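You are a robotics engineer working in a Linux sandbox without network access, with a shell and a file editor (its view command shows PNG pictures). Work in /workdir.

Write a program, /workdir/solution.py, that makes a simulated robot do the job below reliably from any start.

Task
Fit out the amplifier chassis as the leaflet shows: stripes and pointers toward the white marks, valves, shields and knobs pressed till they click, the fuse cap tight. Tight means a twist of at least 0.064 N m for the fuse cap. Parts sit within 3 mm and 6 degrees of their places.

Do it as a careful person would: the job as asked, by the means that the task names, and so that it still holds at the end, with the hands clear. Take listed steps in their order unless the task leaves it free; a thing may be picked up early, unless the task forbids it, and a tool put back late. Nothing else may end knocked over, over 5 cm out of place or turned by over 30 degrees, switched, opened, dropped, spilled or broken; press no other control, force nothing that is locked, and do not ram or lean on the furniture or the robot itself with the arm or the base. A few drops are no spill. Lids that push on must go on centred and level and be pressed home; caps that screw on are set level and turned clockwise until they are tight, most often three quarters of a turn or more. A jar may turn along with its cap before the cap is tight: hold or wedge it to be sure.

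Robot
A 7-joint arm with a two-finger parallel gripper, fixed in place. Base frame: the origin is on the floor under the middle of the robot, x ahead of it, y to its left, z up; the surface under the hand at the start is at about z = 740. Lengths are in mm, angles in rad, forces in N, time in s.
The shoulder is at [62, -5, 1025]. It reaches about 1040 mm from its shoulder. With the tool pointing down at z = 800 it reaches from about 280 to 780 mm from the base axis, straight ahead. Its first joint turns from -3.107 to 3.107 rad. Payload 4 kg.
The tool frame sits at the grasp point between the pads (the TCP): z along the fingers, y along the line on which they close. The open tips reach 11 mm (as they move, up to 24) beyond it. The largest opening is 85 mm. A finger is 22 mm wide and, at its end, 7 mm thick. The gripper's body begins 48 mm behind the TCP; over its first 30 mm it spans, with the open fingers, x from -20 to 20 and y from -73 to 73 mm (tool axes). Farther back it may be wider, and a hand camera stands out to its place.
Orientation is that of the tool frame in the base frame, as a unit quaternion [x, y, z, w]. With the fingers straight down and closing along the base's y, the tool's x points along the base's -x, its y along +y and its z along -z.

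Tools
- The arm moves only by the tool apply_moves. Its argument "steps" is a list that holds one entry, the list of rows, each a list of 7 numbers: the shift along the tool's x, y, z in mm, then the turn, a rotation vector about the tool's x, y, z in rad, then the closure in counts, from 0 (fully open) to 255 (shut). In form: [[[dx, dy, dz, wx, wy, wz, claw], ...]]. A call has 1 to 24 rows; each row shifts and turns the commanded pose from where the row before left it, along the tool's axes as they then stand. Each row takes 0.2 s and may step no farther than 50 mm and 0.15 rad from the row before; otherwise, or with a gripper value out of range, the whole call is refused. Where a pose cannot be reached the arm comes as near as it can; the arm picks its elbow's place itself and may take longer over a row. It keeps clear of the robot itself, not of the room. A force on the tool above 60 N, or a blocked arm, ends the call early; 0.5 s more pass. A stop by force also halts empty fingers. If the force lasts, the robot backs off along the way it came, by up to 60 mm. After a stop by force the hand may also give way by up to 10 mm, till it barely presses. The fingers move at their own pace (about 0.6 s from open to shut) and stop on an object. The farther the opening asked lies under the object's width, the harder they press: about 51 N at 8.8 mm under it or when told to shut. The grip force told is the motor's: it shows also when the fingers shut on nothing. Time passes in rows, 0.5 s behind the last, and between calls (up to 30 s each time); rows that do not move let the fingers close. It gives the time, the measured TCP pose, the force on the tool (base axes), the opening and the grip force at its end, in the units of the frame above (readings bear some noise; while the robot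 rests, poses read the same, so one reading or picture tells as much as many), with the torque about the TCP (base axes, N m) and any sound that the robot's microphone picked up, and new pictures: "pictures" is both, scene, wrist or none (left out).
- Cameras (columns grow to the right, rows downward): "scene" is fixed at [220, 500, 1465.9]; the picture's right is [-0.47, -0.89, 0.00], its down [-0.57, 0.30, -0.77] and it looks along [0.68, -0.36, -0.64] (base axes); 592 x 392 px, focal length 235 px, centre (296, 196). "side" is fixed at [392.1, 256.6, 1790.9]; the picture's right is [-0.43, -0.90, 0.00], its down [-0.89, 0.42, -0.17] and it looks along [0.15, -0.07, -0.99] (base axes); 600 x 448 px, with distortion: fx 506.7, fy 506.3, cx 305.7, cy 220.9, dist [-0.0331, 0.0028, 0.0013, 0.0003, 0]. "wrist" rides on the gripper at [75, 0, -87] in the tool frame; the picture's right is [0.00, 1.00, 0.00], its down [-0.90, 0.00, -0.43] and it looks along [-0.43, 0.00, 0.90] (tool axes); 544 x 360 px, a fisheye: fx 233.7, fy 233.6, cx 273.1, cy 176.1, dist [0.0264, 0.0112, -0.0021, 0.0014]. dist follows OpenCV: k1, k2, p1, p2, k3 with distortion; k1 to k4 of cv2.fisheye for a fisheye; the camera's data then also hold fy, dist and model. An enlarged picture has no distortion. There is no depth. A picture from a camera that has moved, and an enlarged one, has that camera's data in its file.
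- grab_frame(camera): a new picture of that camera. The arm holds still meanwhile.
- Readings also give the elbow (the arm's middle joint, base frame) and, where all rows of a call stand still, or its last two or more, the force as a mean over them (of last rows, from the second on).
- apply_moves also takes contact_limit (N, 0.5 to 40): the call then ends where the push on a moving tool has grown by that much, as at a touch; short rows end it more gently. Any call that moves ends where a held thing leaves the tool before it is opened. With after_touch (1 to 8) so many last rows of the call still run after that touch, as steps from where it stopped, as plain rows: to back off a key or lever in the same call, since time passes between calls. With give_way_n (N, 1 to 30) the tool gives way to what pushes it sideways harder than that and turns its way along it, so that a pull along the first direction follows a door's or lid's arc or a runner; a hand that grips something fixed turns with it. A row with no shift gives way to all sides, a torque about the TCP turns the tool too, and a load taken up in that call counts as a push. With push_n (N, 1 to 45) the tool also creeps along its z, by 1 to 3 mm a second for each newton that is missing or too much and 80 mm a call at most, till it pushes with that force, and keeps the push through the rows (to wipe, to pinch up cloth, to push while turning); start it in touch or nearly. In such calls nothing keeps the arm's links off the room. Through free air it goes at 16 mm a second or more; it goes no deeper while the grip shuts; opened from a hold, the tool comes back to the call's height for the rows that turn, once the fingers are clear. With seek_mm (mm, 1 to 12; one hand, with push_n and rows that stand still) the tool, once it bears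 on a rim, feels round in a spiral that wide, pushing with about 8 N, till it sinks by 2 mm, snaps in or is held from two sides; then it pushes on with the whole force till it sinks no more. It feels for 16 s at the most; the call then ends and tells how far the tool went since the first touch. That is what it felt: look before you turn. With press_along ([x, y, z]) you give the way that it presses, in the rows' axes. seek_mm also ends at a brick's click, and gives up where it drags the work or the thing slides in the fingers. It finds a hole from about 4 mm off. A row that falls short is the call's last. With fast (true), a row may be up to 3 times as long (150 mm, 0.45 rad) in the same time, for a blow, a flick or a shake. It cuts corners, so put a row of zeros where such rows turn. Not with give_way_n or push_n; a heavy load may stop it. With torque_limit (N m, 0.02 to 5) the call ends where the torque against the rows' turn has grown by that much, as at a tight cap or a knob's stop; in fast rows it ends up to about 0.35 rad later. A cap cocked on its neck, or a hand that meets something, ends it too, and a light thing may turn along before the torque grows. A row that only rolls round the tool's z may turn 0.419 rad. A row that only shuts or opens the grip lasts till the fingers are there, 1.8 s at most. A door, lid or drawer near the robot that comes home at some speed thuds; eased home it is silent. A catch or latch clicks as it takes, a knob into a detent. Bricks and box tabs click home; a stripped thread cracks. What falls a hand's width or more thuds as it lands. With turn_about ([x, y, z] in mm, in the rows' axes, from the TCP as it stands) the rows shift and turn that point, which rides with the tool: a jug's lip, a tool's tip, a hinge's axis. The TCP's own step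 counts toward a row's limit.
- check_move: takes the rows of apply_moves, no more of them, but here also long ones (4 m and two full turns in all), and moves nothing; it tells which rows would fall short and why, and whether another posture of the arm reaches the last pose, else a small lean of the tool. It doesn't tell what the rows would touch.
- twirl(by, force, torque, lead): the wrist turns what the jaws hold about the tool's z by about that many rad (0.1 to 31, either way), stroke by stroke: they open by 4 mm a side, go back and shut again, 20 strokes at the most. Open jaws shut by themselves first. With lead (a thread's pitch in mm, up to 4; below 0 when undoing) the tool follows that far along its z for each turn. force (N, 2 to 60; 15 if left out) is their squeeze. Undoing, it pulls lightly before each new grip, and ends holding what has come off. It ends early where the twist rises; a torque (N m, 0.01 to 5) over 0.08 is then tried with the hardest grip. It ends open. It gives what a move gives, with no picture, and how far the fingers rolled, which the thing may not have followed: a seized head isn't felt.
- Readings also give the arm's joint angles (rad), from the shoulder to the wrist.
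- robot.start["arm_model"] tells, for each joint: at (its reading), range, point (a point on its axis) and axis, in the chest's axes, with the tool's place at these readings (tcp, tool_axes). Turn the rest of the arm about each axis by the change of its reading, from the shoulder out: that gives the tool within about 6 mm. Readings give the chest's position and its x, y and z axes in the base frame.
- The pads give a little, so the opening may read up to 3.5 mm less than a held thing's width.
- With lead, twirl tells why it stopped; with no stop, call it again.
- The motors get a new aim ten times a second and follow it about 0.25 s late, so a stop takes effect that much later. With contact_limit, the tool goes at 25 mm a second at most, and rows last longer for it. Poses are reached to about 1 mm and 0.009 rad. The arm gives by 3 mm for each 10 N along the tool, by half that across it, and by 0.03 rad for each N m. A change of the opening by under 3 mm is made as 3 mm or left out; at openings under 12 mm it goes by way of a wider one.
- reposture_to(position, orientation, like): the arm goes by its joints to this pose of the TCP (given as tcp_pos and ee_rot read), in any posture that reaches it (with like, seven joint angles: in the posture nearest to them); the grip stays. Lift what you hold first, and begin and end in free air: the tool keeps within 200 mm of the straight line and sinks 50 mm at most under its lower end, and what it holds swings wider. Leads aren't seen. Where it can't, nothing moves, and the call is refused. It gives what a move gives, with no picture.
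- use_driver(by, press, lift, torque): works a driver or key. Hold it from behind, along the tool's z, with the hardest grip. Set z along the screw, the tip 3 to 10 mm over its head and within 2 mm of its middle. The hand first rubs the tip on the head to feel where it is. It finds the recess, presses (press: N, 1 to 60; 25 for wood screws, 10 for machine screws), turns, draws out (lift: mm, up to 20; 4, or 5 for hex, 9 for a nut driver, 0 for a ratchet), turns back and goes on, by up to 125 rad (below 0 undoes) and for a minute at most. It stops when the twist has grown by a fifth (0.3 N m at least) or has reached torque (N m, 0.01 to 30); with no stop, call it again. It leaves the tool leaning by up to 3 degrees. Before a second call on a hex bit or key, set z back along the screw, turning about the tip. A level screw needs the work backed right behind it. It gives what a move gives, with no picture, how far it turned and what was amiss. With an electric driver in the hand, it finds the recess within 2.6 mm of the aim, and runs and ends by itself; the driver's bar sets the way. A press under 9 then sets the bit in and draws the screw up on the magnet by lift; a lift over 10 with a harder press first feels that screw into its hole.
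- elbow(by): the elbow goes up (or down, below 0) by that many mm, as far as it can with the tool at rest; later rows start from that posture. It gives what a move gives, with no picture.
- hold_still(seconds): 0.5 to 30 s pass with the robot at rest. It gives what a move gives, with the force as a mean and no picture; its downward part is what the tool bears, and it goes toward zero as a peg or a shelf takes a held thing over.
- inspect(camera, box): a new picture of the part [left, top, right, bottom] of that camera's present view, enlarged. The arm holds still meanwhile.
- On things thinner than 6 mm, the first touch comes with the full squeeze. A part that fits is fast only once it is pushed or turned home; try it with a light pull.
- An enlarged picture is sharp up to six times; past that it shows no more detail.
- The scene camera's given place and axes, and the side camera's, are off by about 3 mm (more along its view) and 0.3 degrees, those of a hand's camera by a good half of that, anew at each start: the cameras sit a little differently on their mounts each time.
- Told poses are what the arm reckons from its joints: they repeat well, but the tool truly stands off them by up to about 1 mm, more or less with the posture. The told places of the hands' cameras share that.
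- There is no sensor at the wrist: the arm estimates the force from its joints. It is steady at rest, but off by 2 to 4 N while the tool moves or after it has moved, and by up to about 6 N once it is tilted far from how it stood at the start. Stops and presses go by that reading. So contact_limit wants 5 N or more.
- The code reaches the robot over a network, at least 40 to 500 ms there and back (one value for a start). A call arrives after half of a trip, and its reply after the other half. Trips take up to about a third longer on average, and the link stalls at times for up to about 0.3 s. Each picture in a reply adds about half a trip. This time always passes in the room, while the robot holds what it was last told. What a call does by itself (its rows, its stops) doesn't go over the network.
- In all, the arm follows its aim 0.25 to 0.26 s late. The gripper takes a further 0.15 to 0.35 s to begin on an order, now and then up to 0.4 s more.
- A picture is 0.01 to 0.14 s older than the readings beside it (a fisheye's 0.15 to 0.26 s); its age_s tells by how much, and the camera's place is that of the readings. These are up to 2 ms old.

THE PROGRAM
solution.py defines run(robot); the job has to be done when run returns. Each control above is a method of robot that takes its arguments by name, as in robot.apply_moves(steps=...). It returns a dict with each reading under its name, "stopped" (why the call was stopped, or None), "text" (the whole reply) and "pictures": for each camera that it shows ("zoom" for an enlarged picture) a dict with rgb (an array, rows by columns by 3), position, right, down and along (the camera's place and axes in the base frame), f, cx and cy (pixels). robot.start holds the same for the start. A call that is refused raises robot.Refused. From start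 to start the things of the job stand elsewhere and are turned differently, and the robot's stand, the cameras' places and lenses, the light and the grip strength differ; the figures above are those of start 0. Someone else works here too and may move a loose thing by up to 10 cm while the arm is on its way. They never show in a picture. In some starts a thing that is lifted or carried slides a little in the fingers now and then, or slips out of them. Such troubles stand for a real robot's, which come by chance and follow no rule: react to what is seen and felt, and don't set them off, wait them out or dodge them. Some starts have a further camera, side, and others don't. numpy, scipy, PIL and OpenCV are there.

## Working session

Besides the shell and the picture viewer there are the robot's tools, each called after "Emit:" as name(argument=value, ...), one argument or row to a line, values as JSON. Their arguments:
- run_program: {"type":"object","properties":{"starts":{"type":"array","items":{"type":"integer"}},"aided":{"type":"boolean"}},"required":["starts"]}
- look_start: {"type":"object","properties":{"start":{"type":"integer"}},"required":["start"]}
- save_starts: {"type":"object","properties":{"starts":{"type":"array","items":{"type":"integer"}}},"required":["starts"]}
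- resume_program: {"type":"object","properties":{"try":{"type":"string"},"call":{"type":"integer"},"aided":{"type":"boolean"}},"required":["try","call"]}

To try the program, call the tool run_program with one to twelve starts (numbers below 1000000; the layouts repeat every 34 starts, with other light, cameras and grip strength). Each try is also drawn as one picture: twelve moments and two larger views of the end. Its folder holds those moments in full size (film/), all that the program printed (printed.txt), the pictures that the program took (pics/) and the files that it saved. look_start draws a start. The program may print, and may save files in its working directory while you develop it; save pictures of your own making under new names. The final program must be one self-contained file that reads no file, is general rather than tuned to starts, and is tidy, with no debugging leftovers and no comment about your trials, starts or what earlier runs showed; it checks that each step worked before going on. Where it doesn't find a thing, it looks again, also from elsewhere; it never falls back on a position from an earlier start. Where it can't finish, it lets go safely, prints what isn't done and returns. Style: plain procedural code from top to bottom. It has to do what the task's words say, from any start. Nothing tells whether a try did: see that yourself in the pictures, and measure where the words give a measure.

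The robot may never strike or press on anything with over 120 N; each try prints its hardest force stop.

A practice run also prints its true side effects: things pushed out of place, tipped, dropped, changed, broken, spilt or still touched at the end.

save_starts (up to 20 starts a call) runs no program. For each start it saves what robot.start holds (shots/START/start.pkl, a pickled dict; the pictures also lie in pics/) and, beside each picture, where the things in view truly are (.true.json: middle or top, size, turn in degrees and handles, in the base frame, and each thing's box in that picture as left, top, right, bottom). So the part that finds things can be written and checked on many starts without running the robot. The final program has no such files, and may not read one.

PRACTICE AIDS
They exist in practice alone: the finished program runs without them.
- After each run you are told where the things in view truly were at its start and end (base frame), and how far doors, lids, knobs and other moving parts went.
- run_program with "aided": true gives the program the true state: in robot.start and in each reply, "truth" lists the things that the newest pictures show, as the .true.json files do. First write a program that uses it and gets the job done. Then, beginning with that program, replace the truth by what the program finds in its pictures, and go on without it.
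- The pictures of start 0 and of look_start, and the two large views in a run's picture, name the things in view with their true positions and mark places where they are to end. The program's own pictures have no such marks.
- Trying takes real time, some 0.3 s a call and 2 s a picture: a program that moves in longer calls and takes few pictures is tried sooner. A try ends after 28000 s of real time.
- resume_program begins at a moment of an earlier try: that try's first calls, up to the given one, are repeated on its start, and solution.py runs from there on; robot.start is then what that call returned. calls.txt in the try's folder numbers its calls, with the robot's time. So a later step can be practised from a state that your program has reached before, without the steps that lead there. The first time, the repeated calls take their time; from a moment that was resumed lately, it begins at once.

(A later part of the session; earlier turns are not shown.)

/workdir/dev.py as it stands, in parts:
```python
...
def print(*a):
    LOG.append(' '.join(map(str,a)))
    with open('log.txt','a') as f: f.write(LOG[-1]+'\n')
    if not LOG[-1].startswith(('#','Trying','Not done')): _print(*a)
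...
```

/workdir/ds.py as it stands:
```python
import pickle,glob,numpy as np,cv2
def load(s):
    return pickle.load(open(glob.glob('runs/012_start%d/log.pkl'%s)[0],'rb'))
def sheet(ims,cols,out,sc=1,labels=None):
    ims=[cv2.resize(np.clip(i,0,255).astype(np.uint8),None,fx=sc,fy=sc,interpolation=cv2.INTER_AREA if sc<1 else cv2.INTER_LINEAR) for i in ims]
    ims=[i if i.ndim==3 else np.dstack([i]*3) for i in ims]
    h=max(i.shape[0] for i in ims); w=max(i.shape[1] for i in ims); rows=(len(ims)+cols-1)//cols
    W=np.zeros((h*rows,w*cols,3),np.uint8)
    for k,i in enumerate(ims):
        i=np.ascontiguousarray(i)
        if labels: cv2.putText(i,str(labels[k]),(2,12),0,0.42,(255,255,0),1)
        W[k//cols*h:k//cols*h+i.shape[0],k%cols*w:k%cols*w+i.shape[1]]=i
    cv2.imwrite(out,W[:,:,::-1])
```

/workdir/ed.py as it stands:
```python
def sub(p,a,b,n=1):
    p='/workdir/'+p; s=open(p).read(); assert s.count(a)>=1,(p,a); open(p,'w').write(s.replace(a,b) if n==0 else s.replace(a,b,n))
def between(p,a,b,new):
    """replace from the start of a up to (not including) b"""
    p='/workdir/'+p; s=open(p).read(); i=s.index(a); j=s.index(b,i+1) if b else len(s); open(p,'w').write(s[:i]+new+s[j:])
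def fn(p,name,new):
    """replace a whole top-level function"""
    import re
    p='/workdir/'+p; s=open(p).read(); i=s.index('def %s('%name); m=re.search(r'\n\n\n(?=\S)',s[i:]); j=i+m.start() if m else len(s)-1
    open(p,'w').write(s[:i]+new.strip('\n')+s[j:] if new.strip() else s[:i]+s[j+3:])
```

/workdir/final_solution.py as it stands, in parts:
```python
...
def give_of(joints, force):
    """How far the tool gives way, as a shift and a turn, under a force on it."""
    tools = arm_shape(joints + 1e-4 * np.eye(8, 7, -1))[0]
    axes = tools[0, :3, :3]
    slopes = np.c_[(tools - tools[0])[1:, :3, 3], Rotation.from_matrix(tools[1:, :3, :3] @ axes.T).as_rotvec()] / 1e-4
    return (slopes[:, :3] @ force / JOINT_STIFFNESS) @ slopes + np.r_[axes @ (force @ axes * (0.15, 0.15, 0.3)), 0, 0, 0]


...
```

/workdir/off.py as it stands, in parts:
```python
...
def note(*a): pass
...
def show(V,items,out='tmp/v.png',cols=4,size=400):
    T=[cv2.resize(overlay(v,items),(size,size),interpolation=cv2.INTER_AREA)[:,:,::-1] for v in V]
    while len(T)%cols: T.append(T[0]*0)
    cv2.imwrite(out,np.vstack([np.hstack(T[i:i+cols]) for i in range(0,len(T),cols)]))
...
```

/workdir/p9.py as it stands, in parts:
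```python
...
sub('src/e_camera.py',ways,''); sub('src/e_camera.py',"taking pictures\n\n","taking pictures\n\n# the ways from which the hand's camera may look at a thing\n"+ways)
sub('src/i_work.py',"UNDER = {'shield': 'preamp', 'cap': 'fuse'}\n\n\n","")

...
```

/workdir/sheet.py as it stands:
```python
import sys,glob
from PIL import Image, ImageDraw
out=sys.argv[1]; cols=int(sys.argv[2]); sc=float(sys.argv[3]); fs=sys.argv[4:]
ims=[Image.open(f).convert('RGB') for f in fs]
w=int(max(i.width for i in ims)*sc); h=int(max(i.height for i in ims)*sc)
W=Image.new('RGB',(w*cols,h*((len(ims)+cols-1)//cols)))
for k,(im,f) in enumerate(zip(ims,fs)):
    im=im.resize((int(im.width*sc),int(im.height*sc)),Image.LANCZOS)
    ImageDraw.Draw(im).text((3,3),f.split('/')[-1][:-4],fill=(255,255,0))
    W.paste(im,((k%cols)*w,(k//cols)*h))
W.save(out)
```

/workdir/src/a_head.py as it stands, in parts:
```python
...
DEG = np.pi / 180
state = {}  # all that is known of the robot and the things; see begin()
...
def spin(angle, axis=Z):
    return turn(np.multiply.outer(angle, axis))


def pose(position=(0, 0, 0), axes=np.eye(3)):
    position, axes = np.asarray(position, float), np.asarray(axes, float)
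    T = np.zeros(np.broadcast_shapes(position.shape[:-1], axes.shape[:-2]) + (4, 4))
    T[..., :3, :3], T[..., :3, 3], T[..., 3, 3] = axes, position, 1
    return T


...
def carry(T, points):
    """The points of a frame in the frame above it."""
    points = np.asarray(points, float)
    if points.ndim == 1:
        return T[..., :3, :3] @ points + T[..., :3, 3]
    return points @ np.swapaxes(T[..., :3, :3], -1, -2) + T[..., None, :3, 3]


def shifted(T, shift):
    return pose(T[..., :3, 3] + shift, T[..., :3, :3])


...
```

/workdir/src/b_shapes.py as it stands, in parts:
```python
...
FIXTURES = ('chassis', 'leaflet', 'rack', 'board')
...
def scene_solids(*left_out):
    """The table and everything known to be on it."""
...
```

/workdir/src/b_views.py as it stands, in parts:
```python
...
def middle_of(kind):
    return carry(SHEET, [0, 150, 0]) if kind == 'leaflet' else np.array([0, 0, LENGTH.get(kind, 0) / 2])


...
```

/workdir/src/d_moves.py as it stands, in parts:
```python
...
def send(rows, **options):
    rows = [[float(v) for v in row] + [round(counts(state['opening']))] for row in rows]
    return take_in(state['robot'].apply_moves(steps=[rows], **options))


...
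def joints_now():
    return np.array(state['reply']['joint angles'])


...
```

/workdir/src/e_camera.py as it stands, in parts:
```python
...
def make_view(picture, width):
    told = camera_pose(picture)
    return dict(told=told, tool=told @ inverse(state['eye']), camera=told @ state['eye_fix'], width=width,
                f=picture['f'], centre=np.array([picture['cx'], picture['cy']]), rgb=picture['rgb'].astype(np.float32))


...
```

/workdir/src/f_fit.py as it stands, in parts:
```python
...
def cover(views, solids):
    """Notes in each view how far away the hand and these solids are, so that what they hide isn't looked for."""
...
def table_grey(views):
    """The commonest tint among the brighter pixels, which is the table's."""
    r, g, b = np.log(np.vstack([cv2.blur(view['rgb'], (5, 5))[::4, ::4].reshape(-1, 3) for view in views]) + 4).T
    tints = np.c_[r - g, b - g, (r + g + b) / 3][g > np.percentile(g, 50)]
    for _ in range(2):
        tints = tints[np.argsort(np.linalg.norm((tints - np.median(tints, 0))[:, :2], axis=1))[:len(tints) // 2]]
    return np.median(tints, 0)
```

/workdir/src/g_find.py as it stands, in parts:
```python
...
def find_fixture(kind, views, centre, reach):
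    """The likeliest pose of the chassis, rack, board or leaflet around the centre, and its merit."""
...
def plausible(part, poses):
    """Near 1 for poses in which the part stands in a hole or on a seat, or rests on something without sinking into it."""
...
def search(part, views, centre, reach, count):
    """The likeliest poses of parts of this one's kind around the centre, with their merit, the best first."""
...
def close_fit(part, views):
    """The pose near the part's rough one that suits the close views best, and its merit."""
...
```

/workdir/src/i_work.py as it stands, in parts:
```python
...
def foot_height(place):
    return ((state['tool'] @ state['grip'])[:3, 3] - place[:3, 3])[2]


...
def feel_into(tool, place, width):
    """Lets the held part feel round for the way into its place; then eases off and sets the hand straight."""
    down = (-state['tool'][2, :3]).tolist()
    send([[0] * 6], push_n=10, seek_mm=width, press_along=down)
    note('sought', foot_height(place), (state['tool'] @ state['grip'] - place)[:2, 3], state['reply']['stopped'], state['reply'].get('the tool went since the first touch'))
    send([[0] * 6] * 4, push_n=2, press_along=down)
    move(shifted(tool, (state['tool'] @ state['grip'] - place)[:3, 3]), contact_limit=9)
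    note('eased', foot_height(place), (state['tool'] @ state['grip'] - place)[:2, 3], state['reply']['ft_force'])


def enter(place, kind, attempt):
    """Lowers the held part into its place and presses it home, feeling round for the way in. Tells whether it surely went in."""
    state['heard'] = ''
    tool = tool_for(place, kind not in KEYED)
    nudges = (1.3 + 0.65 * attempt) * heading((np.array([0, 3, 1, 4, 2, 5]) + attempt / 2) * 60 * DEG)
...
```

```bash
cd /workdir; cp final_030.py solution.py; for s in 287 292 245 257 263 176 171 282; do echo == $s; grep -E "touched|sought|eased|height|twirl|sits|Trying|STOP|HEARD|grip " runs/037_start$s/log.txt | cut -c1-210; done
```

```text
== 287
#32 c120 t277 r302/45 grip fuse [0.43 0.38 0.3 ] 0 42.76 <0.6 -0.8 0.4 z(-0.00 0.00 1.00) yaw0.0> <502.7 77.3 838.0 z(0.00 -0.00 1.00) yaw-170.0>
#34 c125 t283 r311/45 touched 21.75 [0.14 0.45]
#35 c126 t290 r323/45 sought -2.05 [-3.37  1.03] stopped in row 1: it sank and bears again, or is held from two sides; the commanded pose i [-3.3, 0.3, -24.0]
#36 c128 t293 r326/45 eased -2.05 [-3.25  1.03] [0.9, -0.8, 3.0]
#37 c128 t293 r326/45 height True  <3.0 -1.6 -2.0 z(-0.00 -0.00 1.00) yaw0.4>
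#40 c139 t311 r342/46 sits <-0.5 0.2 -3.0 z(-0.00 -0.00 1.00) yaw0.0>
#46 c154 t334 r369/48 grip cap [0.47 0.47 0.43] 0 34.99 <-1.4 0.1 1.3 z(0.00 0.00 1.00) yaw0.0> <501.1 76.6 846.9 z(-0.00 0.00 1.00) yaw24.9>
#49 c159 t341 r382/48 touched 0.45 [-1.17  0.52]
#50 c160 t358 r425/48 sought -0.09 [-0.93  0.76] None [-0.2, -0.1, -0.5]
#51 c162 t360 r429/48 eased -0.17 [-0.9   0.39] [3.8, -0.3, 2.1]
#52 c162 t360 r429/48 height True  <0.8 -0.5 -0.2 z(0.00 0.00 1.00) yaw-165.0>
#56 c173 t377 r448/49 sits <-0.2 0.2 -0.6 z(0.01 0.00 1.00) yaw165.8>
#59 c183 t462 r551/50 twirl 12.60 the twist at the wrist rose to the torque asked for None
== 292
#30 c106 t251 r283/42 grip fuse [0.4  0.36 0.42] 0 42.43 <0.7 -0.6 0.5 z(-0.00 -0.00 1.00) yaw-0.0> <522.1 72.3 839.2 z(-0.00 -0.00 1.00) yaw-103.8>
#33 c112 t259 r293/43 touched 0.87 [-0.36 -0.53]
#34 c112 t259 r293/43 height True  <0.6 -0.2 0.9 z(0.00 -0.00 1.00) yaw0.0>
#37 c123 t278 r312/44 sits <-0.5 0.0 -2.6 z(-0.00 -0.00 1.00) yaw0.0>
#43 c139 t303 r338/46 grip cap [0.43 0.43 0.4 ] 0 34.37 <-0.0 0.0 0.1 z(0.00 -0.00 1.00) yaw0.0> <523.0 72.3 846.3 z(0.00 0.00 1.00) yaw60.8>
#46 c144 t310 r350/46 touched -0.40 [-0.4  -0.88]
#47 c145 t327 r389/46 sought -0.80 [-0.71 -0.97] None [-0.3, -0.1, -0.4]
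#48 c147 t329 r394/46 eased -0.80 [-0.64 -1.02] [-0.1, 6.8, 1.5]
#49 c147 t329 r394/46 height True  <1.1 -0.4 -0.8 z(0.00 -0.00 1.00) yaw164.4>
#53 c158 t347 r412/47 sits <-0.3 -0.3 -0.2 z(0.01 -0.00 1.00) yaw11.8>
#56 c167 t424 r515/48 twirl 12.06 the twist at the wrist rose to the torque asked for None
== 245
#30 c111 t266 r296/43 grip fuse [0.38 0.39 0.41] 0 42.59 <-0.1 -1.2 0.9 z(-0.00 -0.00 1.00) yaw-0.0> <543.1 -76.7 839.0 z(-0.00 -0.00 1.00) yaw-88.3>
#33 c117 t274 r307/43 touched 6.70 [-0.15  0.13]
#34 c117 t274 r307/43 height True  <-0.1 -0.1 6.7 z(-0.00 -0.00 1.00) yaw-0.1>
#37 c128 t294 r325/44 sits <0.5 0.4 -3.1 z(-0.00 0.00 1.00) yaw-0.0>
#43 c143 t318 r352/46 grip cap [0.52 0.53 0.44] 0 34.65 <-0.4 0.8 0.7 z(0.00 -0.00 1.00) yaw-0.0> <543.6 -76.2 847.3 z(-0.00 -0.00 1.00) yaw-28.0>
#46 c148 t325 r365/46 touched 0.79 [-0.52 -0.55]
#47 c149 t343 r406/46 sought -0.20 [-0.48 -0.49] None [-0.2, -0.1, -1.0]
#48 c151 t345 r411/46 eased -0.10 [-0.59 -0.63] [8.0, 11.7, 0.0]
#49 c151 t345 r411/46 height True  <0.6 -0.6 -0.1 z(0.00 -0.00 1.00) yaw60.2>
#53 c161 t363 r432/47 sits <0.4 0.1 -0.0 z(-0.00 -0.00 1.00) yaw-6.4>
#56 c171 t441 r539/48 twirl 12.08 the twist at the wrist rose to the torque asked for None
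== 257
#30 c111 t266 r297/42 grip fuse [0.36 0.18 0.11] 0 42.75 <-0.4 -0.7 0.5 z(-0.00 -0.00 1.00) yaw-0.0> <566.9 -152.7 838.9 z(-0.00 0.00 1.00) yaw-89.8>
#33 c117 t275 r309/42 touched 0.47 [-0.58  0.12]
#34 c117 t275 r309/42 height True  <-0.1 -0.6 0.5 z(0.00 0.00 1.00) yaw-0.1>
#37 c129 t296 r329/44 sits <0.1 -0.4 -3.3 z(-0.00 -0.00 1.00) yaw-0.0>
#43 c144 t322 r354/45 grip cap [0.62 0.63 0.5 ] 0 34.40 <-0.1 0.5 0.3 z(0.00 -0.00 1.00) yaw0.0> <567.4 -152.3 847.0 z(0.00 -0.01 1.00) yaw0.1>
#46 c149 t330 r365/46 touched 0.02 [-0.82  0.64]
#47 c150 t347 r406/46 sought -0.87 [-0.79  0.35] None [0.2, 0.0, -0.8]
#48 c152 t350 r411/46 eased -0.98 [-0.88  0.42] [4.6, -1.0, 1.2]
#49 c152 t350 r411/46 height True  <-0.4 -0.9 -1.0 z(0.00 0.01 1.00) yaw89.8>
#53 c163 t373 r434/47 sits <-0.1 0.0 -0.3 z(-0.00 -0.00 1.00) yaw92.6>
#56 c173 t461 r538/48 twirl 12.16 the twist at the wrist rose to the torque asked for None
== 263
#31 c115 t264 r291/42 grip fuse [0.29 0.1  0.11] 0 42.69 <-0.0 -0.9 0.6 z(0.00 -0.00 1.00) yaw-0.0> <384.2 -530.7 838.9 z(-0.00 0.00 1.00) yaw-133.5>
#34 c121 t271 r301/42 touched 2.28 [-0.06  1.09]
#35 c121 t271 r301/42 height True  <-0.8 -0.8 2.3 z(-0.00 0.00 1.00) yaw0.2>
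#38 c135 t293 r322/44 sits <-0.1 -0.2 -2.7 z(-0.00 -0.00 1.00) yaw0.0>
#46 c155 t323 r356/45 grip cap [0.45 0.49 0.37] 0 65.10 <-0.2 0.3 0.2 z(0.01 0.00 1.00) yaw0.0> <383.9 -531.5 845.4 z(0.00 0.01 1.00) yaw76.6>
#49 c160 t329 r367/46 touched 3.93 [ 0.89 -1.05]
#50 c161 t341 r395/46 sought 0.98 [-2.    0.84] stopped in row 1: it sank and bears again, or is held from two sides; the commanded pose i [-2.3, 2.3, -3.5]
#51 c163 t343 r399/46 eased 0.92 [-1.88  1.12] [-1.7, 0.2, 3.4]
#52 c163 t343 r399/46 height True  <0.5 -2.1 0.9 z(-0.01 0.01 1.00) yaw-150.0>
#56 c175 t361 r420/47 sits <1.0 -0.1 0.5 z(-0.02 0.02 1.00) yaw-8.2>
#59 c183 t438 r528/48 twirl 12.06 the twist at the wrist rose to the torque asked for None
== 176
#30 c108 t252 r289/43 grip fuse [0.29 0.2  0.23] 0 42.66 <-0.4 0.8 0.7 z(-0.00 0.00 1.00) yaw-0.0> <495.9 318.2 838.2 z(0.00 0.00 1.00) yaw128.2>
#33 c114 t260 r299/43 touched 0.24 [-0.37  0.26]
#34 c114 t260 r299/43 height True  <0.4 0.1 0.2 z(-0.00 -0.00 1.00) yaw-0.0>
#37 c129 t280 r318/44 sits <0.0 -0.1 -3.0 z(0.00 -0.00 1.00) yaw0.0>
#43 c144 t306 r353/46 grip cap [0.11 0.38 0.43] 2 32.11 <-0.1 0.1 -8.3 z(0.00 0.01 1.00) yaw-0.0> <495.5 319.2 837.1 z(0.01 0.00 1.00) yaw-81.6>
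#46 c149 t313 r365/46 touched -0.39 [-0.28  1.43]
#47 c150 t330 r407/46 sought -1.39 [-0.12  1.34] None [-0.1, 0.0, -1.1]
#48 c152 t332 r413/46 eased -1.50 [-0.25  1.33] [-0.3, -1.3, -0.8]
#49 c152 t332 r413/46 height True  <1.2 -0.6 -1.5 z(-0.00 -0.00 1.00) yaw149.8>
#53 c162 t348 r432/47 sits <-0.3 0.4 0.8 z(0.00 -0.00 1.00) yaw-123.3>
#56 c169 t416 r519/48 twirl 12.50 the twist at the wrist rose to the torque asked for None
== 171
#30 c102 t240 r282/41 grip fuse [0.29 0.22 0.17] 0 42.68 <0.9 -0.5 0.6 z(-0.00 0.00 1.00) yaw0.0> <467.3 313.8 838.2 z(-0.00 -0.00 1.00) yaw139.0>
#33 c108 t248 r293/42 touched 0.33 [-0.55 -0.17]
#34 c108 t248 r293/42 height True  <0.3 0.5 0.3 z(-0.00 0.00 1.00) yaw-0.0>
#37 c120 t266 r311/43 sits <-0.0 1.0 -2.6 z(0.00 0.00 1.00) yaw0.0>
#43 c135 t299 r351/53 grip cap [0.48 0.45 0.32] 0 88.33 <0.8 -1.0 0.1 z(0.00 0.00 1.00) yaw0.0> <404.2 -239.2 779.2 z(0.87 0.50 0.01) yaw-116.0>
#51 c164 t351 r421/56 grip cap [0.48 0.47 0.53] 0 64.07 <0.5 -0.1 -1.4 z(0.01 0.00 1.00) yaw0.0> <466.1 313.1 843.3 z(0.00 0.01 1.00) yaw79.1>
#54 c169 t358 r432/56 touched 3.90 [ 0.06 -0.04]
#55 c170 t367 r455/56 sought 0.49 [ 0.46 -2.84] stopped in row 1: it sank and bears again, or is held from two sides; the commanded pose i [1.0, -2.4, -3.6]
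#56 c172 t369 r459/56 eased 0.52 [ 0.6  -2.58] [1.2, 0.6, 2.8]
#57 c172 t369 r459/56 height True  <-2.1 1.6 0.5 z(0.00 -0.01 1.00) yaw-59.8>
#61 c182 t387 r477/57 sits <-0.1 -0.2 0.5 z(0.00 0.01 1.00) yaw-155.3>
#64 c192 t458 r569/58 twirl 11.90 the twist at the wrist rose to the torque asked for None
== 282
#31 c119 t259 r299/43 grip fuse [0.65 0.67 0.56] 0 55.68 <0.4 -0.6 0.4 z(-0.00 0.00 1.00) yaw-0.0> <627.1 -574.5 836.8 z(0.00 0.00 1.00) yaw7.4>
#34 c125 t266 r309/44 touched -0.07 [0.48 0.31]
#35 c125 t266 r309/44 height True  <0.3 0.5 -0.1 z(0.00 -0.00 1.00) yaw30.2>
#38 c140 t287 r329/45 sits <0.0 1.0 -2.8 z(-0.00 -0.00 1.00) yaw0.0>
#44 c156 t320 r377/53 grip cap [0.55 0.56 0.21] 0 81.74 <0.1 -0.5 1.4 z(-0.01 -0.00 1.00) yaw-0.0> <621.8 22.1 776.7 z(-0.50 -0.87 0.01) yaw150.9>
#52 c186 t394 r467/56 grip cap [0.08 0.34 0.26] 4 61.49 <0.1 -0.2 -2.4 z(0.05 -0.01 1.00) yaw0.0> <626.5 -573.5 842.1 z(-0.05 0.01 1.00) yaw-172.8>
#55 c191 t400 r477/57 touched 2.89 [ 0.51 -0.29]
#56 c192 t406 r490/57 sought -0.81 [1.51 0.27] stopped in row 1: it sank and bears again, or is held from two sides; the commanded pose i [1.2, 0.4, -3.8]
#57 c194 t408 r493/57 eased -0.81 [1.51 0.27] [0.2, -0.1, 3.2]
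#58 c194 t408 r493/57 height True  <1.3 0.8 -0.8 z(-0.00 0.00 1.00) yaw-150.0>
#62 c206 t426 r510/58 sits <0.2 0.7 0.5 z(-0.00 -0.00 1.00) yaw13.9>
```

```bash
cd /workdir; grep -n -A14 "def give_of" src/c_arm.py; grep -h "sought" runs/037_start287/log.txt; sed -n 150,172p runs/037_start245/calls.txt | cut -c1-330; grep -h "poised" runs/037_start*/log.txt | head -3
```

```text
45:def give_of(joints, force):
46-    """How far the tool gives way, as a shift and a turn, under a force on it."""
47-    tools = arm_shape(joints + 1e-4 * np.eye(8, 7, -1))[0]
48-    axes = tools[0, :3, :3]
49-    slopes = np.c_[(tools - tools[0])[1:, :3, 3], Rotation.from_matrix(tools[1:, :3, :3] @ axes.T).as_rotvec()] / 1e-4
50-    return (slopes[:, :3] @ force / JOINT_STIFFNESS) @ slopes + np.r_[axes @ (force @ axes * (0.15, 0.15, 0.3)), 0, 0, 0]
51-
52-
53-def tip_reach(width):
54-    """How far the finger tips reach beyond the TCP."""
55-    return np.sqrt(57.5 ** 2 - (width / 2 - 5.7) ** 2) - 33
56-
57-
58-def hand_spheres(width):
59-    """Centres and radii of spheres that cover the hand, and which of them are the finger ends."""
#35 c126 t290 r323/45 sought -2.05 [-3.37  1.03] stopped in row 1: it sank and bears again, or is held from two sides; the commanded pose i [-3.3, 0.3, -24.0]
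#50 c160 t358 r425/48 sought -0.09 [-0.93  0.76] None [-0.2, -0.1, -0.5]
150 344.1 s apply_moves
151 345.2 s apply_moves
152 346.9 s apply_moves
153 348.5 s apply_moves
154 349.4 s apply_moves
155 350.4 s apply_moves
156 352.6 s reposture_to
157 352.8 s inspect
158 358.4 s reposture_to
159 358.7 s inspect
160 363.4 s reposture_to
161 363.6 s inspect
162 365.9 s apply_moves
163 369.0 s reposture_to
164 370.3 s reposture_to
165 370.5 s inspect
166 371.8 s apply_moves
167 373.8 s apply_moves
168 374.9 s apply_moves
169 375.9 s apply_moves
170 377.0 s apply_moves
171 441.1 s twirl
172 442.5 s apply_moves
#32 c107 t246 r290/42 poised [-0.05 -0.25 16.32]
#53 c168 t355 r428/56 poised [-0.29 -0.11 12.92]
#32 c113 t257 r296/43 poised [-0.17  0.26 16.74]
```

```bash
cd /workdir; python3 - <<'EOF'
from ed import *
sub('src/i_work.py',"""    note('eased', foot_height(place), (state['tool'] @ state['grip'] - place)[:2, 3], state['reply']['ft_force'])
""","""    note('eased', foot_height(place), (state['tool'] @ state['grip'] - place)[:2, 3], state['reply']['ft_force'])
    for _ in range(2):
        sideways = np.array(state['reply']['ft_force']) * (1, 1, 0)
        if np.linalg.norm(sideways) > 5:
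            send([(give_of(joints_now(), 0.7 * sideways).reshape(2, 3) @ state['tool'][:3, :3]).ravel()])
            note('unloaded', foot_height(place), (state['tool'] @ state['grip'] - place)[:2, 3], state['reply']['ft_force'])
""")
EOF
cat cmap.py; sed -n 1,60p runs/033_start290/printed.txt; cat src/f_fit.py | sed -n 1,170p
```

```text
import sys,glob,os,subprocess
d=glob.glob('runs/'+sys.argv[1].replace('_','_start'))[0]
calls=[l.split() for l in open(d+'/calls.txt')]
ins=[int(c[0]) for c in calls if c[3]=='inspect']
fs=sorted(glob.glob(d+'/pics/*_zoom.png'),key=lambda f:int(os.path.basename(f).split('_')[0]))
print(len(ins),len(fs))
m=dict(zip(ins,fs))
sel=[m[i] for i in ins if int(sys.argv[2])<=i<=int(sys.argv[3])]
print([(i,os.path.basename(m[i])) for i in ins if int(sys.argv[2])<=i<=int(sys.argv[3])])
subprocess.run(['python3','sheet.py','tmp/v.png',sys.argv[4],sys.argv[5]]+sel)
Trying again: the rectifier does not sit right.
Trying again: the fingers did not close on the preamp as planned.
Trying again: the fingers did not close on the preamp as planned.
Not done: the rectifier at (61, 42) on the chassis.


# ---------------------------------------------------------------- matching things to pictures

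def sample(image, pixels):
    flat = pixels.reshape(-1, 2).astype(np.float32)
    padded = np.zeros((-(-len(flat) // 4096) * 4096, 2), np.float32)
    padded[:len(flat)] = flat
    values = cv2.remap(image, padded.reshape(-1, 4096, 2), None, cv2.INTER_LINEAR)
    return values.reshape(len(padded), -1)[:len(flat)].reshape(pixels.shape[:-1] + image.shape[2:])


def tints_of(view):
    """Redness, blueness and brightness of each pixel, against the table."""
    if 'tints' not in view:
        r, g, b = np.log(cv2.GaussianBlur(view['rgb'], (0, 0), 1.0) + 4).transpose(2, 0, 1)
        light = (r + g + b) / 3
        grey = state['grey'] + np.clip(np.percentile(light, 75) - state['grey'][2], -0.3, 0.3) * Z
        view['tints'] = (np.dstack([r - g, b - g, light]) - grey).astype(np.float32)
    return view['tints']


def lines_of(view, blur):
    """The picture's edges, smeared over about blur pixels: their strength and doubled direction, as a vector."""
    level = int(np.clip(np.round(2 * np.log2(blur)), 0, 9))
    if 'lines' not in view:
        logs = np.log(cv2.GaussianBlur(view['rgb'], (0, 0), 1.1) + 30)
        dx, dy = cv2.Scharr(logs, -1, 1, 0) / 32, cv2.Scharr(logs, -1, 0, 1) / 32
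        field = cv2.GaussianBlur(np.dstack([(dx * dx - dy * dy).sum(2), 2 * (dx * dy).sum(2)]), (0, 0), 0.7)
        slope, angle = np.hypot(field[..., 0], field[..., 1]) ** 0.5, np.arctan2(field[..., 1], field[..., 0])
        pixels = np.dstack(np.meshgrid(np.arange(slope.shape[1]), np.arange(slope.shape[0])))
        beside = [sample(slope, pixels + step * heading(angle / 2)[..., :2]) for step in (-1, 1, -3, 3)]
        rise = np.maximum(slope - (beside[2] + beside[3]) / 2, 0) * (slope >= np.maximum(beside[0], beside[1]))
        strength = rise ** 2 / (rise ** 2 + (2.0 * np.percentile(slope, 35)) ** 2 + 0.006 ** 2)
        view['lines'] = {'thin': (heading(angle)[..., :2] * strength[..., None]).astype(np.float32)}
    if level not in view['lines']:
        sigma = 2 ** (level / 2)
        view['lines'][level] = cv2.GaussianBlur(view['lines']['thin'], (0, 0), sigma) * np.float32(2.5 * sigma)
    return view['lines'][level], 2 ** (level / 2)


def cover(views, solids):
    """Notes in each view how far away the hand and these solids are, so that what they hide isn't looked for."""
    for view in views:
        rows, columns = view['rgb'].shape[:2]
        pixels = np.dstack(np.meshgrid(np.arange(0, columns, 4), np.arange(0, rows, 4))) + 1.5
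        rays = np.dstack([(pixels - view['centre']) / view['f'], np.ones(pixels.shape[:2])]) @ view['camera'][:3, :3].T
        hand = [(view['tool'] @ T, half, is_round) for T, half, is_round in finger_solids(view['width'])]
        view['depth'] = np.minimum(first_hit(view['camera'][:3, 3], rays, solids + hand), 1e4).astype(np.float32)


def in_view(view, local):
    """Pixels of points given in the camera's frame, and whether the points show."""
    pixels = local[..., :2] * (view['f'] / np.maximum(local[..., 2:], 1)) + view['centre'].astype(np.float32)
    cell = (pixels / 4).astype(int)
    rows, columns = view['depth'].shape
    inside = (pixels.min(-1) > 3) & (cell[..., 0] < columns - 1) & (cell[..., 1] < rows - 1)
    return pixels, inside & (view['depth'][cell[..., 1] * inside, cell[..., 0] * inside] > local[..., 2] - 4)


def aspect_in(view, kind, poses):
    """The poses in the camera's frame, and from which way each is seen."""
    local = (inverse(view['camera']) @ poses).astype(np.float32)
    way = -(carry(local, middle_of(kind))[:, None] @ local[:, :3, :3])[:, 0]
    return local, np.argmax(way.astype(np.float32) @ AROUND.T.astype(np.float32), 1)


def edge_response(view, kind, poses, blur, steps, skip=1, edges=None):
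    """How well the picture's edges agree with the thing's (or with those given) at steps of about blur mm across them."""
    local, aspect = aspect_in(view, kind, poses)
    edges, back = aspects(kind)[0][aspect, ::skip] if edges is None else edges, np.swapaxes(local[:, :3, :3], 1, 2)
    points = edges[..., :3] @ back + local[:, None, :3, 3]
    planes = np.cross(points, edges[..., 3:6] @ back)
    planes /= np.hypot(planes[..., 0], planes[..., 1])[..., None] + 1e-6
    pixels, shown = in_view(view, points)
    image, sigma = lines_of(view, blur * view['f'] / max(np.median(points[:, 0, 2]), 50))
    found = sample(image, pixels + np.float32(sigma) * np.array(steps, np.float32)[:, None, None, None] * planes[..., :2])
    nx, ny = planes[..., 0], planes[..., 1]
    response = np.clip(found[..., 0] * (nx * nx - ny * ny) + found[..., 1] * 2 * nx * ny, -0.5, 1)
    return response, shown, points, planes, sigma, abs(edges[..., 5 if kind in ROUND else 3 if kind == 'leaflet' else 4]) > 0.7


def likeness(view, pixels, tint):
    wanted = np.array(list(TINTS.values()), np.float32)[tint]
    off = (sample(tints_of(view), pixels) - wanted[..., 0, :]) / wanted[..., 1, :]
    return 1 / (1 + (np.sum(off * off, -1) / 5) ** 2)


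def colour_response(view, kind, poses):
    local, aspect = aspect_in(view, kind, poses)
    spots = aspects(kind)[1][aspect]
    pixels, shown = in_view(view, carry(local, spots[..., :3]).astype(np.float32))
    return likeness(view, pixels, spots[..., 3].astype(int)), shown, spots[..., 3] == list(TINTS).index(MAIN_TINT[kind])


def agreement(kind, poses, views, blur, skip=1):
    """For each pose, how well its edges and its colours agree with the views (each up to 1), and in how many it shows.

    Lengthwise and crosswise edges both have to agree, and so has the thing's main tint.
    """
    good, seen = np.zeros((2, 4, len(poses)))
    reach = np.linalg.norm(aspects(kind)[0][0, :, :3] - middle_of(kind), axis=1).max()
    for view in views:
        local = carry(inverse(view['camera']), carry(poses, middle_of(kind)))
        inside = np.flatnonzero(abs(local[:, :2]).max(1) - reach < local[:, 2] * view['centre'].max() / view['f'])
        for some in np.array_split(inside, len(inside) // (1500 if kind in LENGTH else 400) + 1) if len(inside) else ():
            response, shown, *_, lengthwise = edge_response(view, kind, poses[some], blur, [0], skip)
            alike, painted, main = colour_response(view, kind, poses[some])
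            for i, (value, counted) in enumerate(((response[0], shown & lengthwise), (response[0], shown & ~lengthwise),
                                                  (alike, painted), (alike, painted & main))):
                good[i, some] += (value * counted).mean(1)
                seen[i, some] += counted.mean(1)
    doubt = np.array([[0.08], [0.08], [0.05], [0.03]]) * min(len(views), 3)
    along, across, colours, main = (np.maximum(good, 0) + 0.4 * doubt * (np.arange(4) > 1)[:, None]) / (seen + doubt)
    mirrors_ground = (kind in ('power', 'shield', 'preamp')) & (abs(poses[:, 2, 2]) > 0.95) | (kind == 'fuse')
    return np.sqrt((along + 0.02) * (across + 0.02)), np.maximum(np.minimum(colours, main), 0.5 * mirrors_ground), seen[0] + seen[1]


def refine(kind, poses, views, blurs, freedom, skip=1):
    """Draws each pose onto the edges in the views. freedom is the covariance of its error (shift, turn)."""
    gone = np.zeros((len(poses), 6, 1))
    for blur in blurs:
        normal, pull = np.zeros((len(poses), 6, 6)), np.zeros((len(poses), 6, 1))
        middles = carry(poses, middle_of(kind))
        for view in views:
            steps = np.array([-1.5, -0.75, 0, 0.75, 1.5])
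            response, shown, points, planes, sigma, _ = edge_response(view, kind, poses, blur, steps, skip)
            response = np.maximum(response, 0) ** 2 * shown
            weight = response.mean(0)
            off = 1.6 * np.tensordot(steps, response, 1) / (response.sum(0) + 1e-6) * sigma * points[..., 2] / view['f']
            planes = planes @ view['camera'][:3, :3].T
            slope = np.concatenate([planes, np.cross(carry(view['camera'], points) - middles[:, None], planes)], -1)
            weighted = np.swapaxes(slope * weight[..., None], 1, 2) * (30 / weight.shape[1] / blur ** 2)
            normal, pull = normal + weighted @ slope, pull + weighted @ off[..., None]
        step = (freedom @ np.linalg.solve(normal @ freedom + np.eye(6), pull + normal @ gone) - gone)[..., 0]
        gone += step[..., None]
        poses = pose(middles + step[:, :3], turn(step[:, 3:]) @ poses[:, :3, :3]) @ pose(-middle_of(kind))
    return poses


def freedom_of(shift, swing, axes=np.eye(3)):
    """The covariance of a step of about these shifts along, and turns about, the given axes."""
    frame = np.kron(np.eye(2), axes)
    return frame @ np.diag(np.r_[shift * np.ones(3), swing * np.ones(3)] ** 2) @ frame.T


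def merit_of(kind, poses, views, blur, skip=1):
    edges, colours, _ = agreement(kind, poses, views, blur, skip)
    return edges * (colours + 0.15)


def distinct(kind, poses, merit, count, apart):
    """The best poses that differ from each other by at least that many mm somewhere."""
    order = np.argsort(-merit)[:40 * count]
    reach = LENGTH.get(kind, 200) / 2
    marks = [middle_of(kind) + reach * Z, middle_of(kind) - reach * Z] + [middle_of(kind) - 1.5 * reach * Y] * (kind not in ROUND)
    places, chosen = carry(poses[order], np.array(marks)), []
    left = np.ones(len(order), bool)
    while left.any() and len(chosen) < count:
        chosen.append(np.argmax(left))
        left &= np.linalg.norm(places - places[chosen[-1]], axis=-1).max(1) > apart
    return poses[order[chosen]]


def sift(kind, seeds, views, blur, finest, count, freedom):
    """Narrows rough poses down to the few that suit the views best, the best first."""
    poses = distinct(kind, seeds, merit_of(kind, seeds, views, blur, 2), count, 2 * blur)
    while True:
        poses = refine(kind, poses, views, [blur, blur, 0.75 * blur], freedom, 1 + (len(poses) > 30))
        blur, count = max(0.56 * blur, finest), max(count // 3, 6)
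```

```bash
cd /workdir; export OMP_NUM_THREADS=1 OPENBLAS_NUM_THREADS=1; ls runs/033_start290/pics | grep zoom.png | awk -F_ '$1>=200 && $1<=300' | tr '\n' ' '; python3 sheet.py tmp/v.png 6 0.5 $(ls runs/033_start290/pics/*zoom.png | awk -F'pics/' '{split($2,a,"_"); if (a[1]+0>=205 && a[1]+0<=275) print $0}'); cat shots/18/pics/000_scene.true.json | head -50; cat runs/033_start290/pics/242_zoom.json
```

```text
201_zoom.png 212_zoom.png 213_zoom.png 225_zoom.png 232_zoom.png 234_zoom.png 238_zoom.png 242_zoom.png 246_zoom.png 248_zoom.png 250_zoom.png 252_zoom.png 254_zoom.png 257_zoom.png 259_zoom.png 261_zoom.png 263_zoom.png 265_zoom.png 268_zoom.png 270_zoom.png 273_zoom.png 280_zoom.png 285_zoom.png 287_zoom.png 289_zoom.png 292_zoom.png 294_zoom.png 296_zoom.png 298_zoom.png 300_zoom.png {"time_s": 0.0, "things": [{"name": "amplifier chassis", "centre": [640.0, 55.0, 789.0], "size": [340.0, 170.0, 98.0], "yaw": 90.0, "tilt": 0, "foot_top_z": [740.0, 838.0], "box": [328, 239, 422, 326]}, {"name": "power valve", "centre": [698.0, -139.0, 755.0], "size": [32.0, 32.0, 88.0], "yaw": 79.0, "tilt": 92, "foot_top_z": [734.0, 776.0], "box": [381, 237, 400, 249]}, {"name": "power valve", "centre": [572.0, -258.0, 793.0], "size": [32.0, 32.0, 88.0], "yaw": 90.0, "tilt": 0, "foot_top_z": [749.0, 837.0], "box": [430, 232, 442, 250]}, {"name": "rectifier valve", "centre": [572.0, -192.0, 800.0], "size": [39.0, 37.0, 103.0], "yaw": 90.0, "tilt": 0, "foot_top_z": [749.0, 852.0], "box": [421, 237, 436, 257]}, {"name": "preamp valve", "centre": [640.0, -258.0, 783.0], "size": [21.0, 21.0, 61.0], "yaw": 90.0, "tilt": 0, "foot_top_z": [753.0, 814.0], "box": [414, 229, 422, 240]}, {"name": "valve shield", "centre": [529.0, 258.0, 759.0], "size": [27.0, 27.0, 65.0], "yaw": -90.0, "tilt":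 100, "foot_top_z": [739.0, 779.0], "box": [357, 332, 382, 344]}, {"name": "preamp valve", "centre": [646.0, -151.0, 759.0], "size": [21.0, 21.0, 61.0], "yaw": -29.0, "tilt": 120, "foot_top_z": [734.0, 783.0]}, {"name": "valve shield", "centre": [767.0, 300.0, 758.0], "size": [27.0, 27.0, 65.0], "yaw": 0.0, "tilt": 99, "foot_top_z": [738.0, 778.0], "box": [294, 287, 314, 296]}, {"name": "preamp valve", "centre": [708.0, -192.0, 783.0], "size": [21.0, 21.0, 61.0], "yaw": 90.0, "tilt": 0, "foot_top_z": [753.0, 814.0], "box": [393, 228, 400, 239]}, {"name": "valve shield", "centre": [608.0, 277.0, 761.0], "size": [27.0, 27.0, 65.0], "yaw": -80.0, "tilt": 90, "foot_top_z": [748.0, 775.0], "box": [337, 309, 352, 334]}, {"name": "pointer knob", "centre": [655.0, 305.0, 758.0], "size": [19.0, 31.0, 20.0], "yaw": -149.0, "tilt": 0, "foot_top_z": [748.0, 768.0], "box": [323, 310, 330, 322]}, {"name": "pointer knob", "centre": [608.0, 359.0, 758.0], "size": [19.0, 31.0, 20.0], "yaw": -172.0, "tilt": 0, "foot_top_z": [748.0, 768.0], "box": [323, 333, 330, 344]}, {"name": "fuse cap", "centre": [728.0, 412.0, 749.0], "size": [19.0, 19.0, 18.0], "yaw": 39.0, "tilt": 0, "foot_top_z": [740.0, 758.0], "box": [283, 318, 289, 327]}, {"name": "valve rack", "centre": [640.0, -225.0, 750.0], "size": [135.0, 210.0, 20.0], "yaw": 90.0, "tilt": 0, "foot_top_z": [740.0, 760.0], "box": [384, 226, 444, 267]}, {"name": "t-shirt", "centre": [652.0, -455.0, 751.0], "corners": [[488.0, -314.0, 752.0], [490.0, -597.0, 750.0], [809.0, -592.0, 766.0], [811.0, -317.0, 747.0]], "top_z": 773.0, "own_corners": [[495.0, -500.0, 749.0], [495.0, -408.0, 750.0], [597.0, -355.0, 750.0], [597.0, -556.0, 750.0]], "lies_open": 0.29, "neck": [469.0, -455.0, 742.0], "box": [389, 195, 485, 253]}, {"name": "amplifier leaflet",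 "centre": [390.0, 101.0, 873.0], "size": [420.0, 193.0, 265.0], "yaw": 89.0, "tilt": 0, "foot_top_z": [740.0, 1005.0], "box": [369, 257, 529, 392]}]}{"position": [466.5, 33.2, 1049.1], "right": [0.9009, -0.1349, 0.4126], "down": [-0.1097, -0.9904, -0.0843], "along": [0.42, 0.0307, -0.907], "f": 525.6, "cx": 273.8, "cy": 445.8, "age_s": 0.234}
```

View /workdir/tmp/v.png

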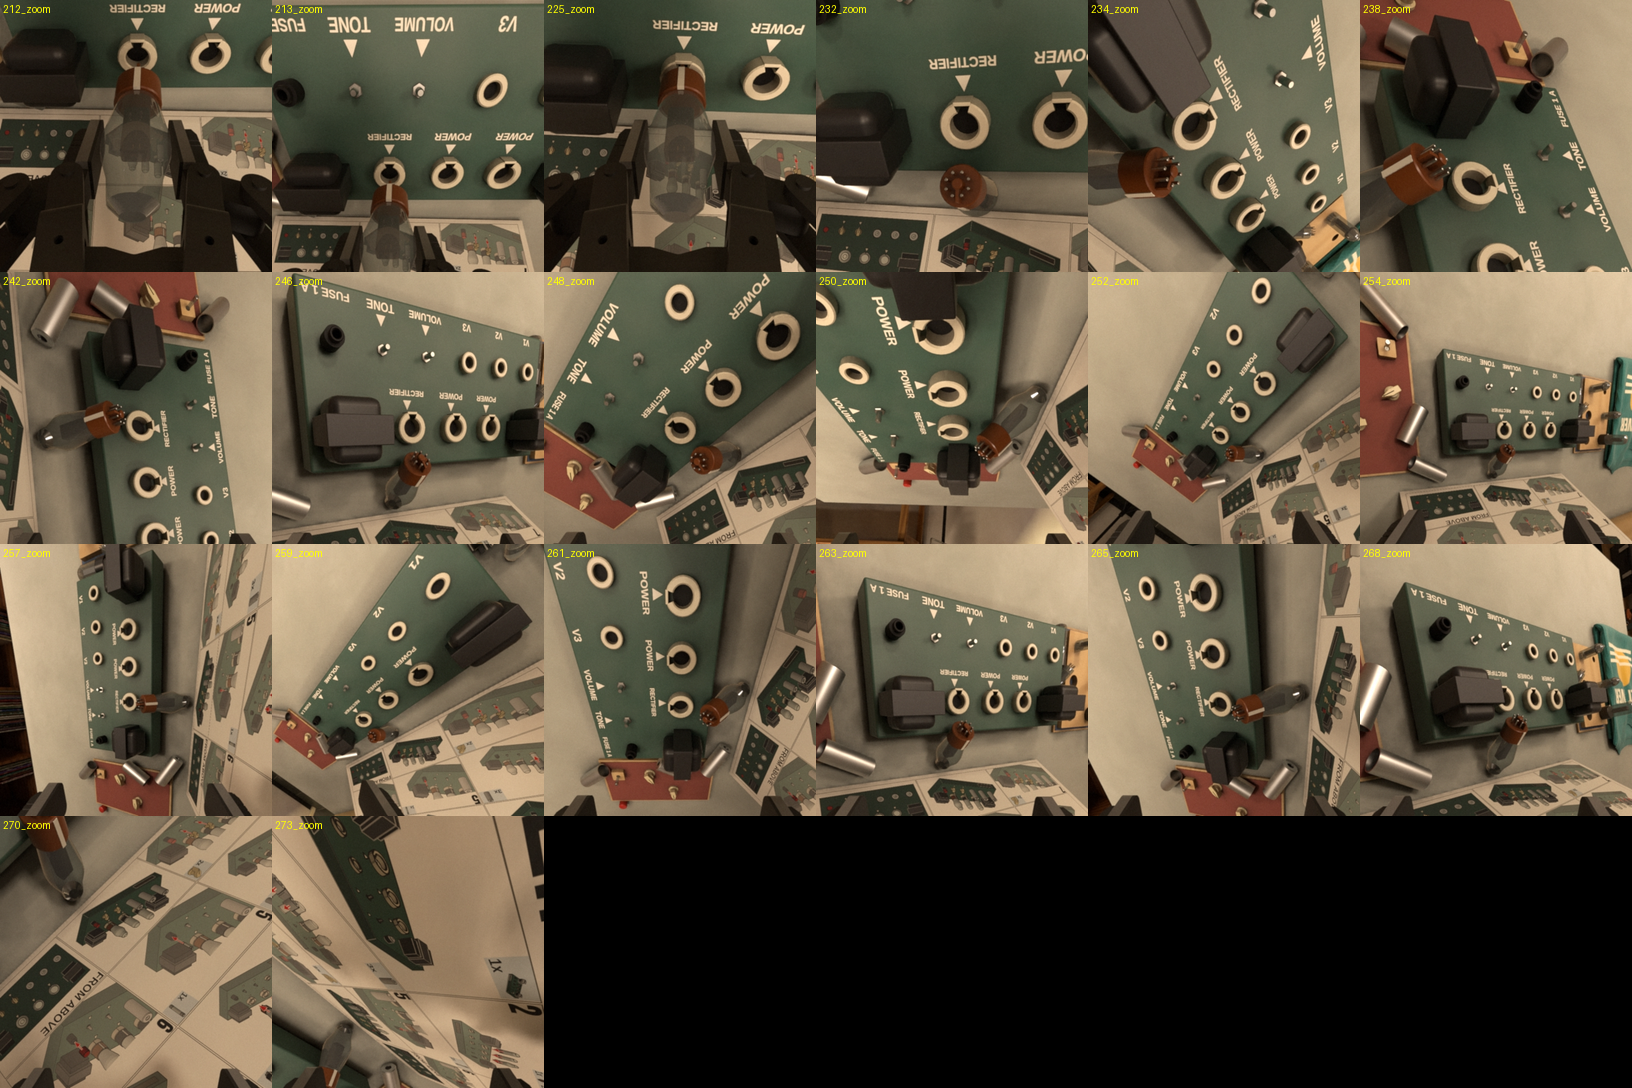

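```bash
cd /workdir; export OMP_NUM_THREADS=1 OPENBLAS_NUM_THREADS=1; cat > t290.py <<'EOF'
from off import *
import off
def V(ns):
    out=[]
    for n in ns:
        f='runs/033_start290/pics/%03d_zoom.'%n; p=json.load(open(f+'json')); p['rgb']=np.array(Image.open(f+'png').convert('RGB')); out.append(make_view(p,40))
    return out
ch=dict(kind='chassis',pose=pose([640,55,787],spin(90*DEG)))
state.update(chassis=ch,rack=dict(kind='rack',pose=pose([640,-225,740],spin(90*DEG))),board=dict(kind='board',pose=pose([640,335,740],spin(90*DEG))),
  leaflet=dict(kind='leaflet',pose=pose(np.array([390,101,740])-96*spin(89*DEG)[:,1],spin(89*DEG))),cloths=[],seats=[],parts=[],outline=np.array([[200,-900],[1000,-900],[1000,900],[200,900]],np.float32))
state['things']=[state[k] for k in FIXTURES]
for ns,reach in (((242,246,248,250),120),((252,254,257,259),220),((261,263,265,268),150)):
    views=V(ns); state['grey']=table_grey(V((252,254,257,259,263,268))); cover(views,[])
    best=find_fixture('chassis',views,np.array([640,55,740.]),100); ch['pose']=shifted(best[0],(787-best[0][2,3])*Z)
    cover(views,scene_solids()[1:])
    part=dict(kind='rectifier',pose=None,hunts=1,moves=1)
    t=time.time(); F=search(part,views,np.array([600,116,740.]),1.3*reach,4); print(ch['pose'][:3,3],'time',time.time()-t)
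    for m,T in F[:4]: print('  ',round(m,3),carry(T,middle_of('rectifier')),T[:3,2],plausible(part,T[None]))
    part['pose']=F[0][1]
    if ns[0]==242: show(views,[('rectifier',F[0][1]),('chassis',ch['pose'])])
    views=V((232,234,238)); cover(views,scene_solids()[1:]); T,m=close_fit(part,views); print('  close',m,carry(T,middle_of('rectifier')),T[:3,2])
EOF
python3 t290.py
```

```text
[640.15  56.49 787.  ] time 1.4720079898834229
   0.095 [549.33  91.51 806.15] [-0.18 -0.98  0.1 ] [1.]
   0.075 [551.1  143.4  815.62] [-0.2   0.96  0.21] [1.]
   0.067 [589.86 117.56 805.55] [ 1.    0.   -0.06] [0.98]
   0.05 [640.05 251.88 787.51] [-0.88 -0.39  0.27] [0.8]
  close 0.0828665252138037 [548.52  96.74 803.65] [ 0.07 -0.93  0.37]
[639.93  56.95 787.  ] time 1.552882194519043
   0.148 [ 573.16 -257.84  799.62] [0.06 0.03 1.  ] [1.]
   0.114 [544.06  93.05 805.09] [-0.4  -0.91  0.03] [1.]
   0.095 [ 563.17 -203.75  779.6 ] [ 0.06 -0.99 -0.1 ] [1.]
   0.083 [543.11 146.66 808.1 ] [-0.44  0.89  0.1 ] [1.]
  close 0.011 [ 571.16 -259.84  797.62] [0. 0. 1.]
[639.15  56.3  787.  ] time 0.9313969612121582
   0.096 [531.9  141.17 804.93] [-0.68  0.72  0.07] [1.]
   0.095 [ 572.76 -257.79  799.83] [0.03 0.01 1.  ] [1.]
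   0.088 [545.75  97.31 816.52] [-0.27 -0.83  0.49] [0.83]
   0.063 [582.89 101.23 816.43] [ 0.85 -0.44  0.28] [1.]
  close 0.08287431736868356 [531.07 143.88 805.92] [-0.68  0.72  0.12]
```

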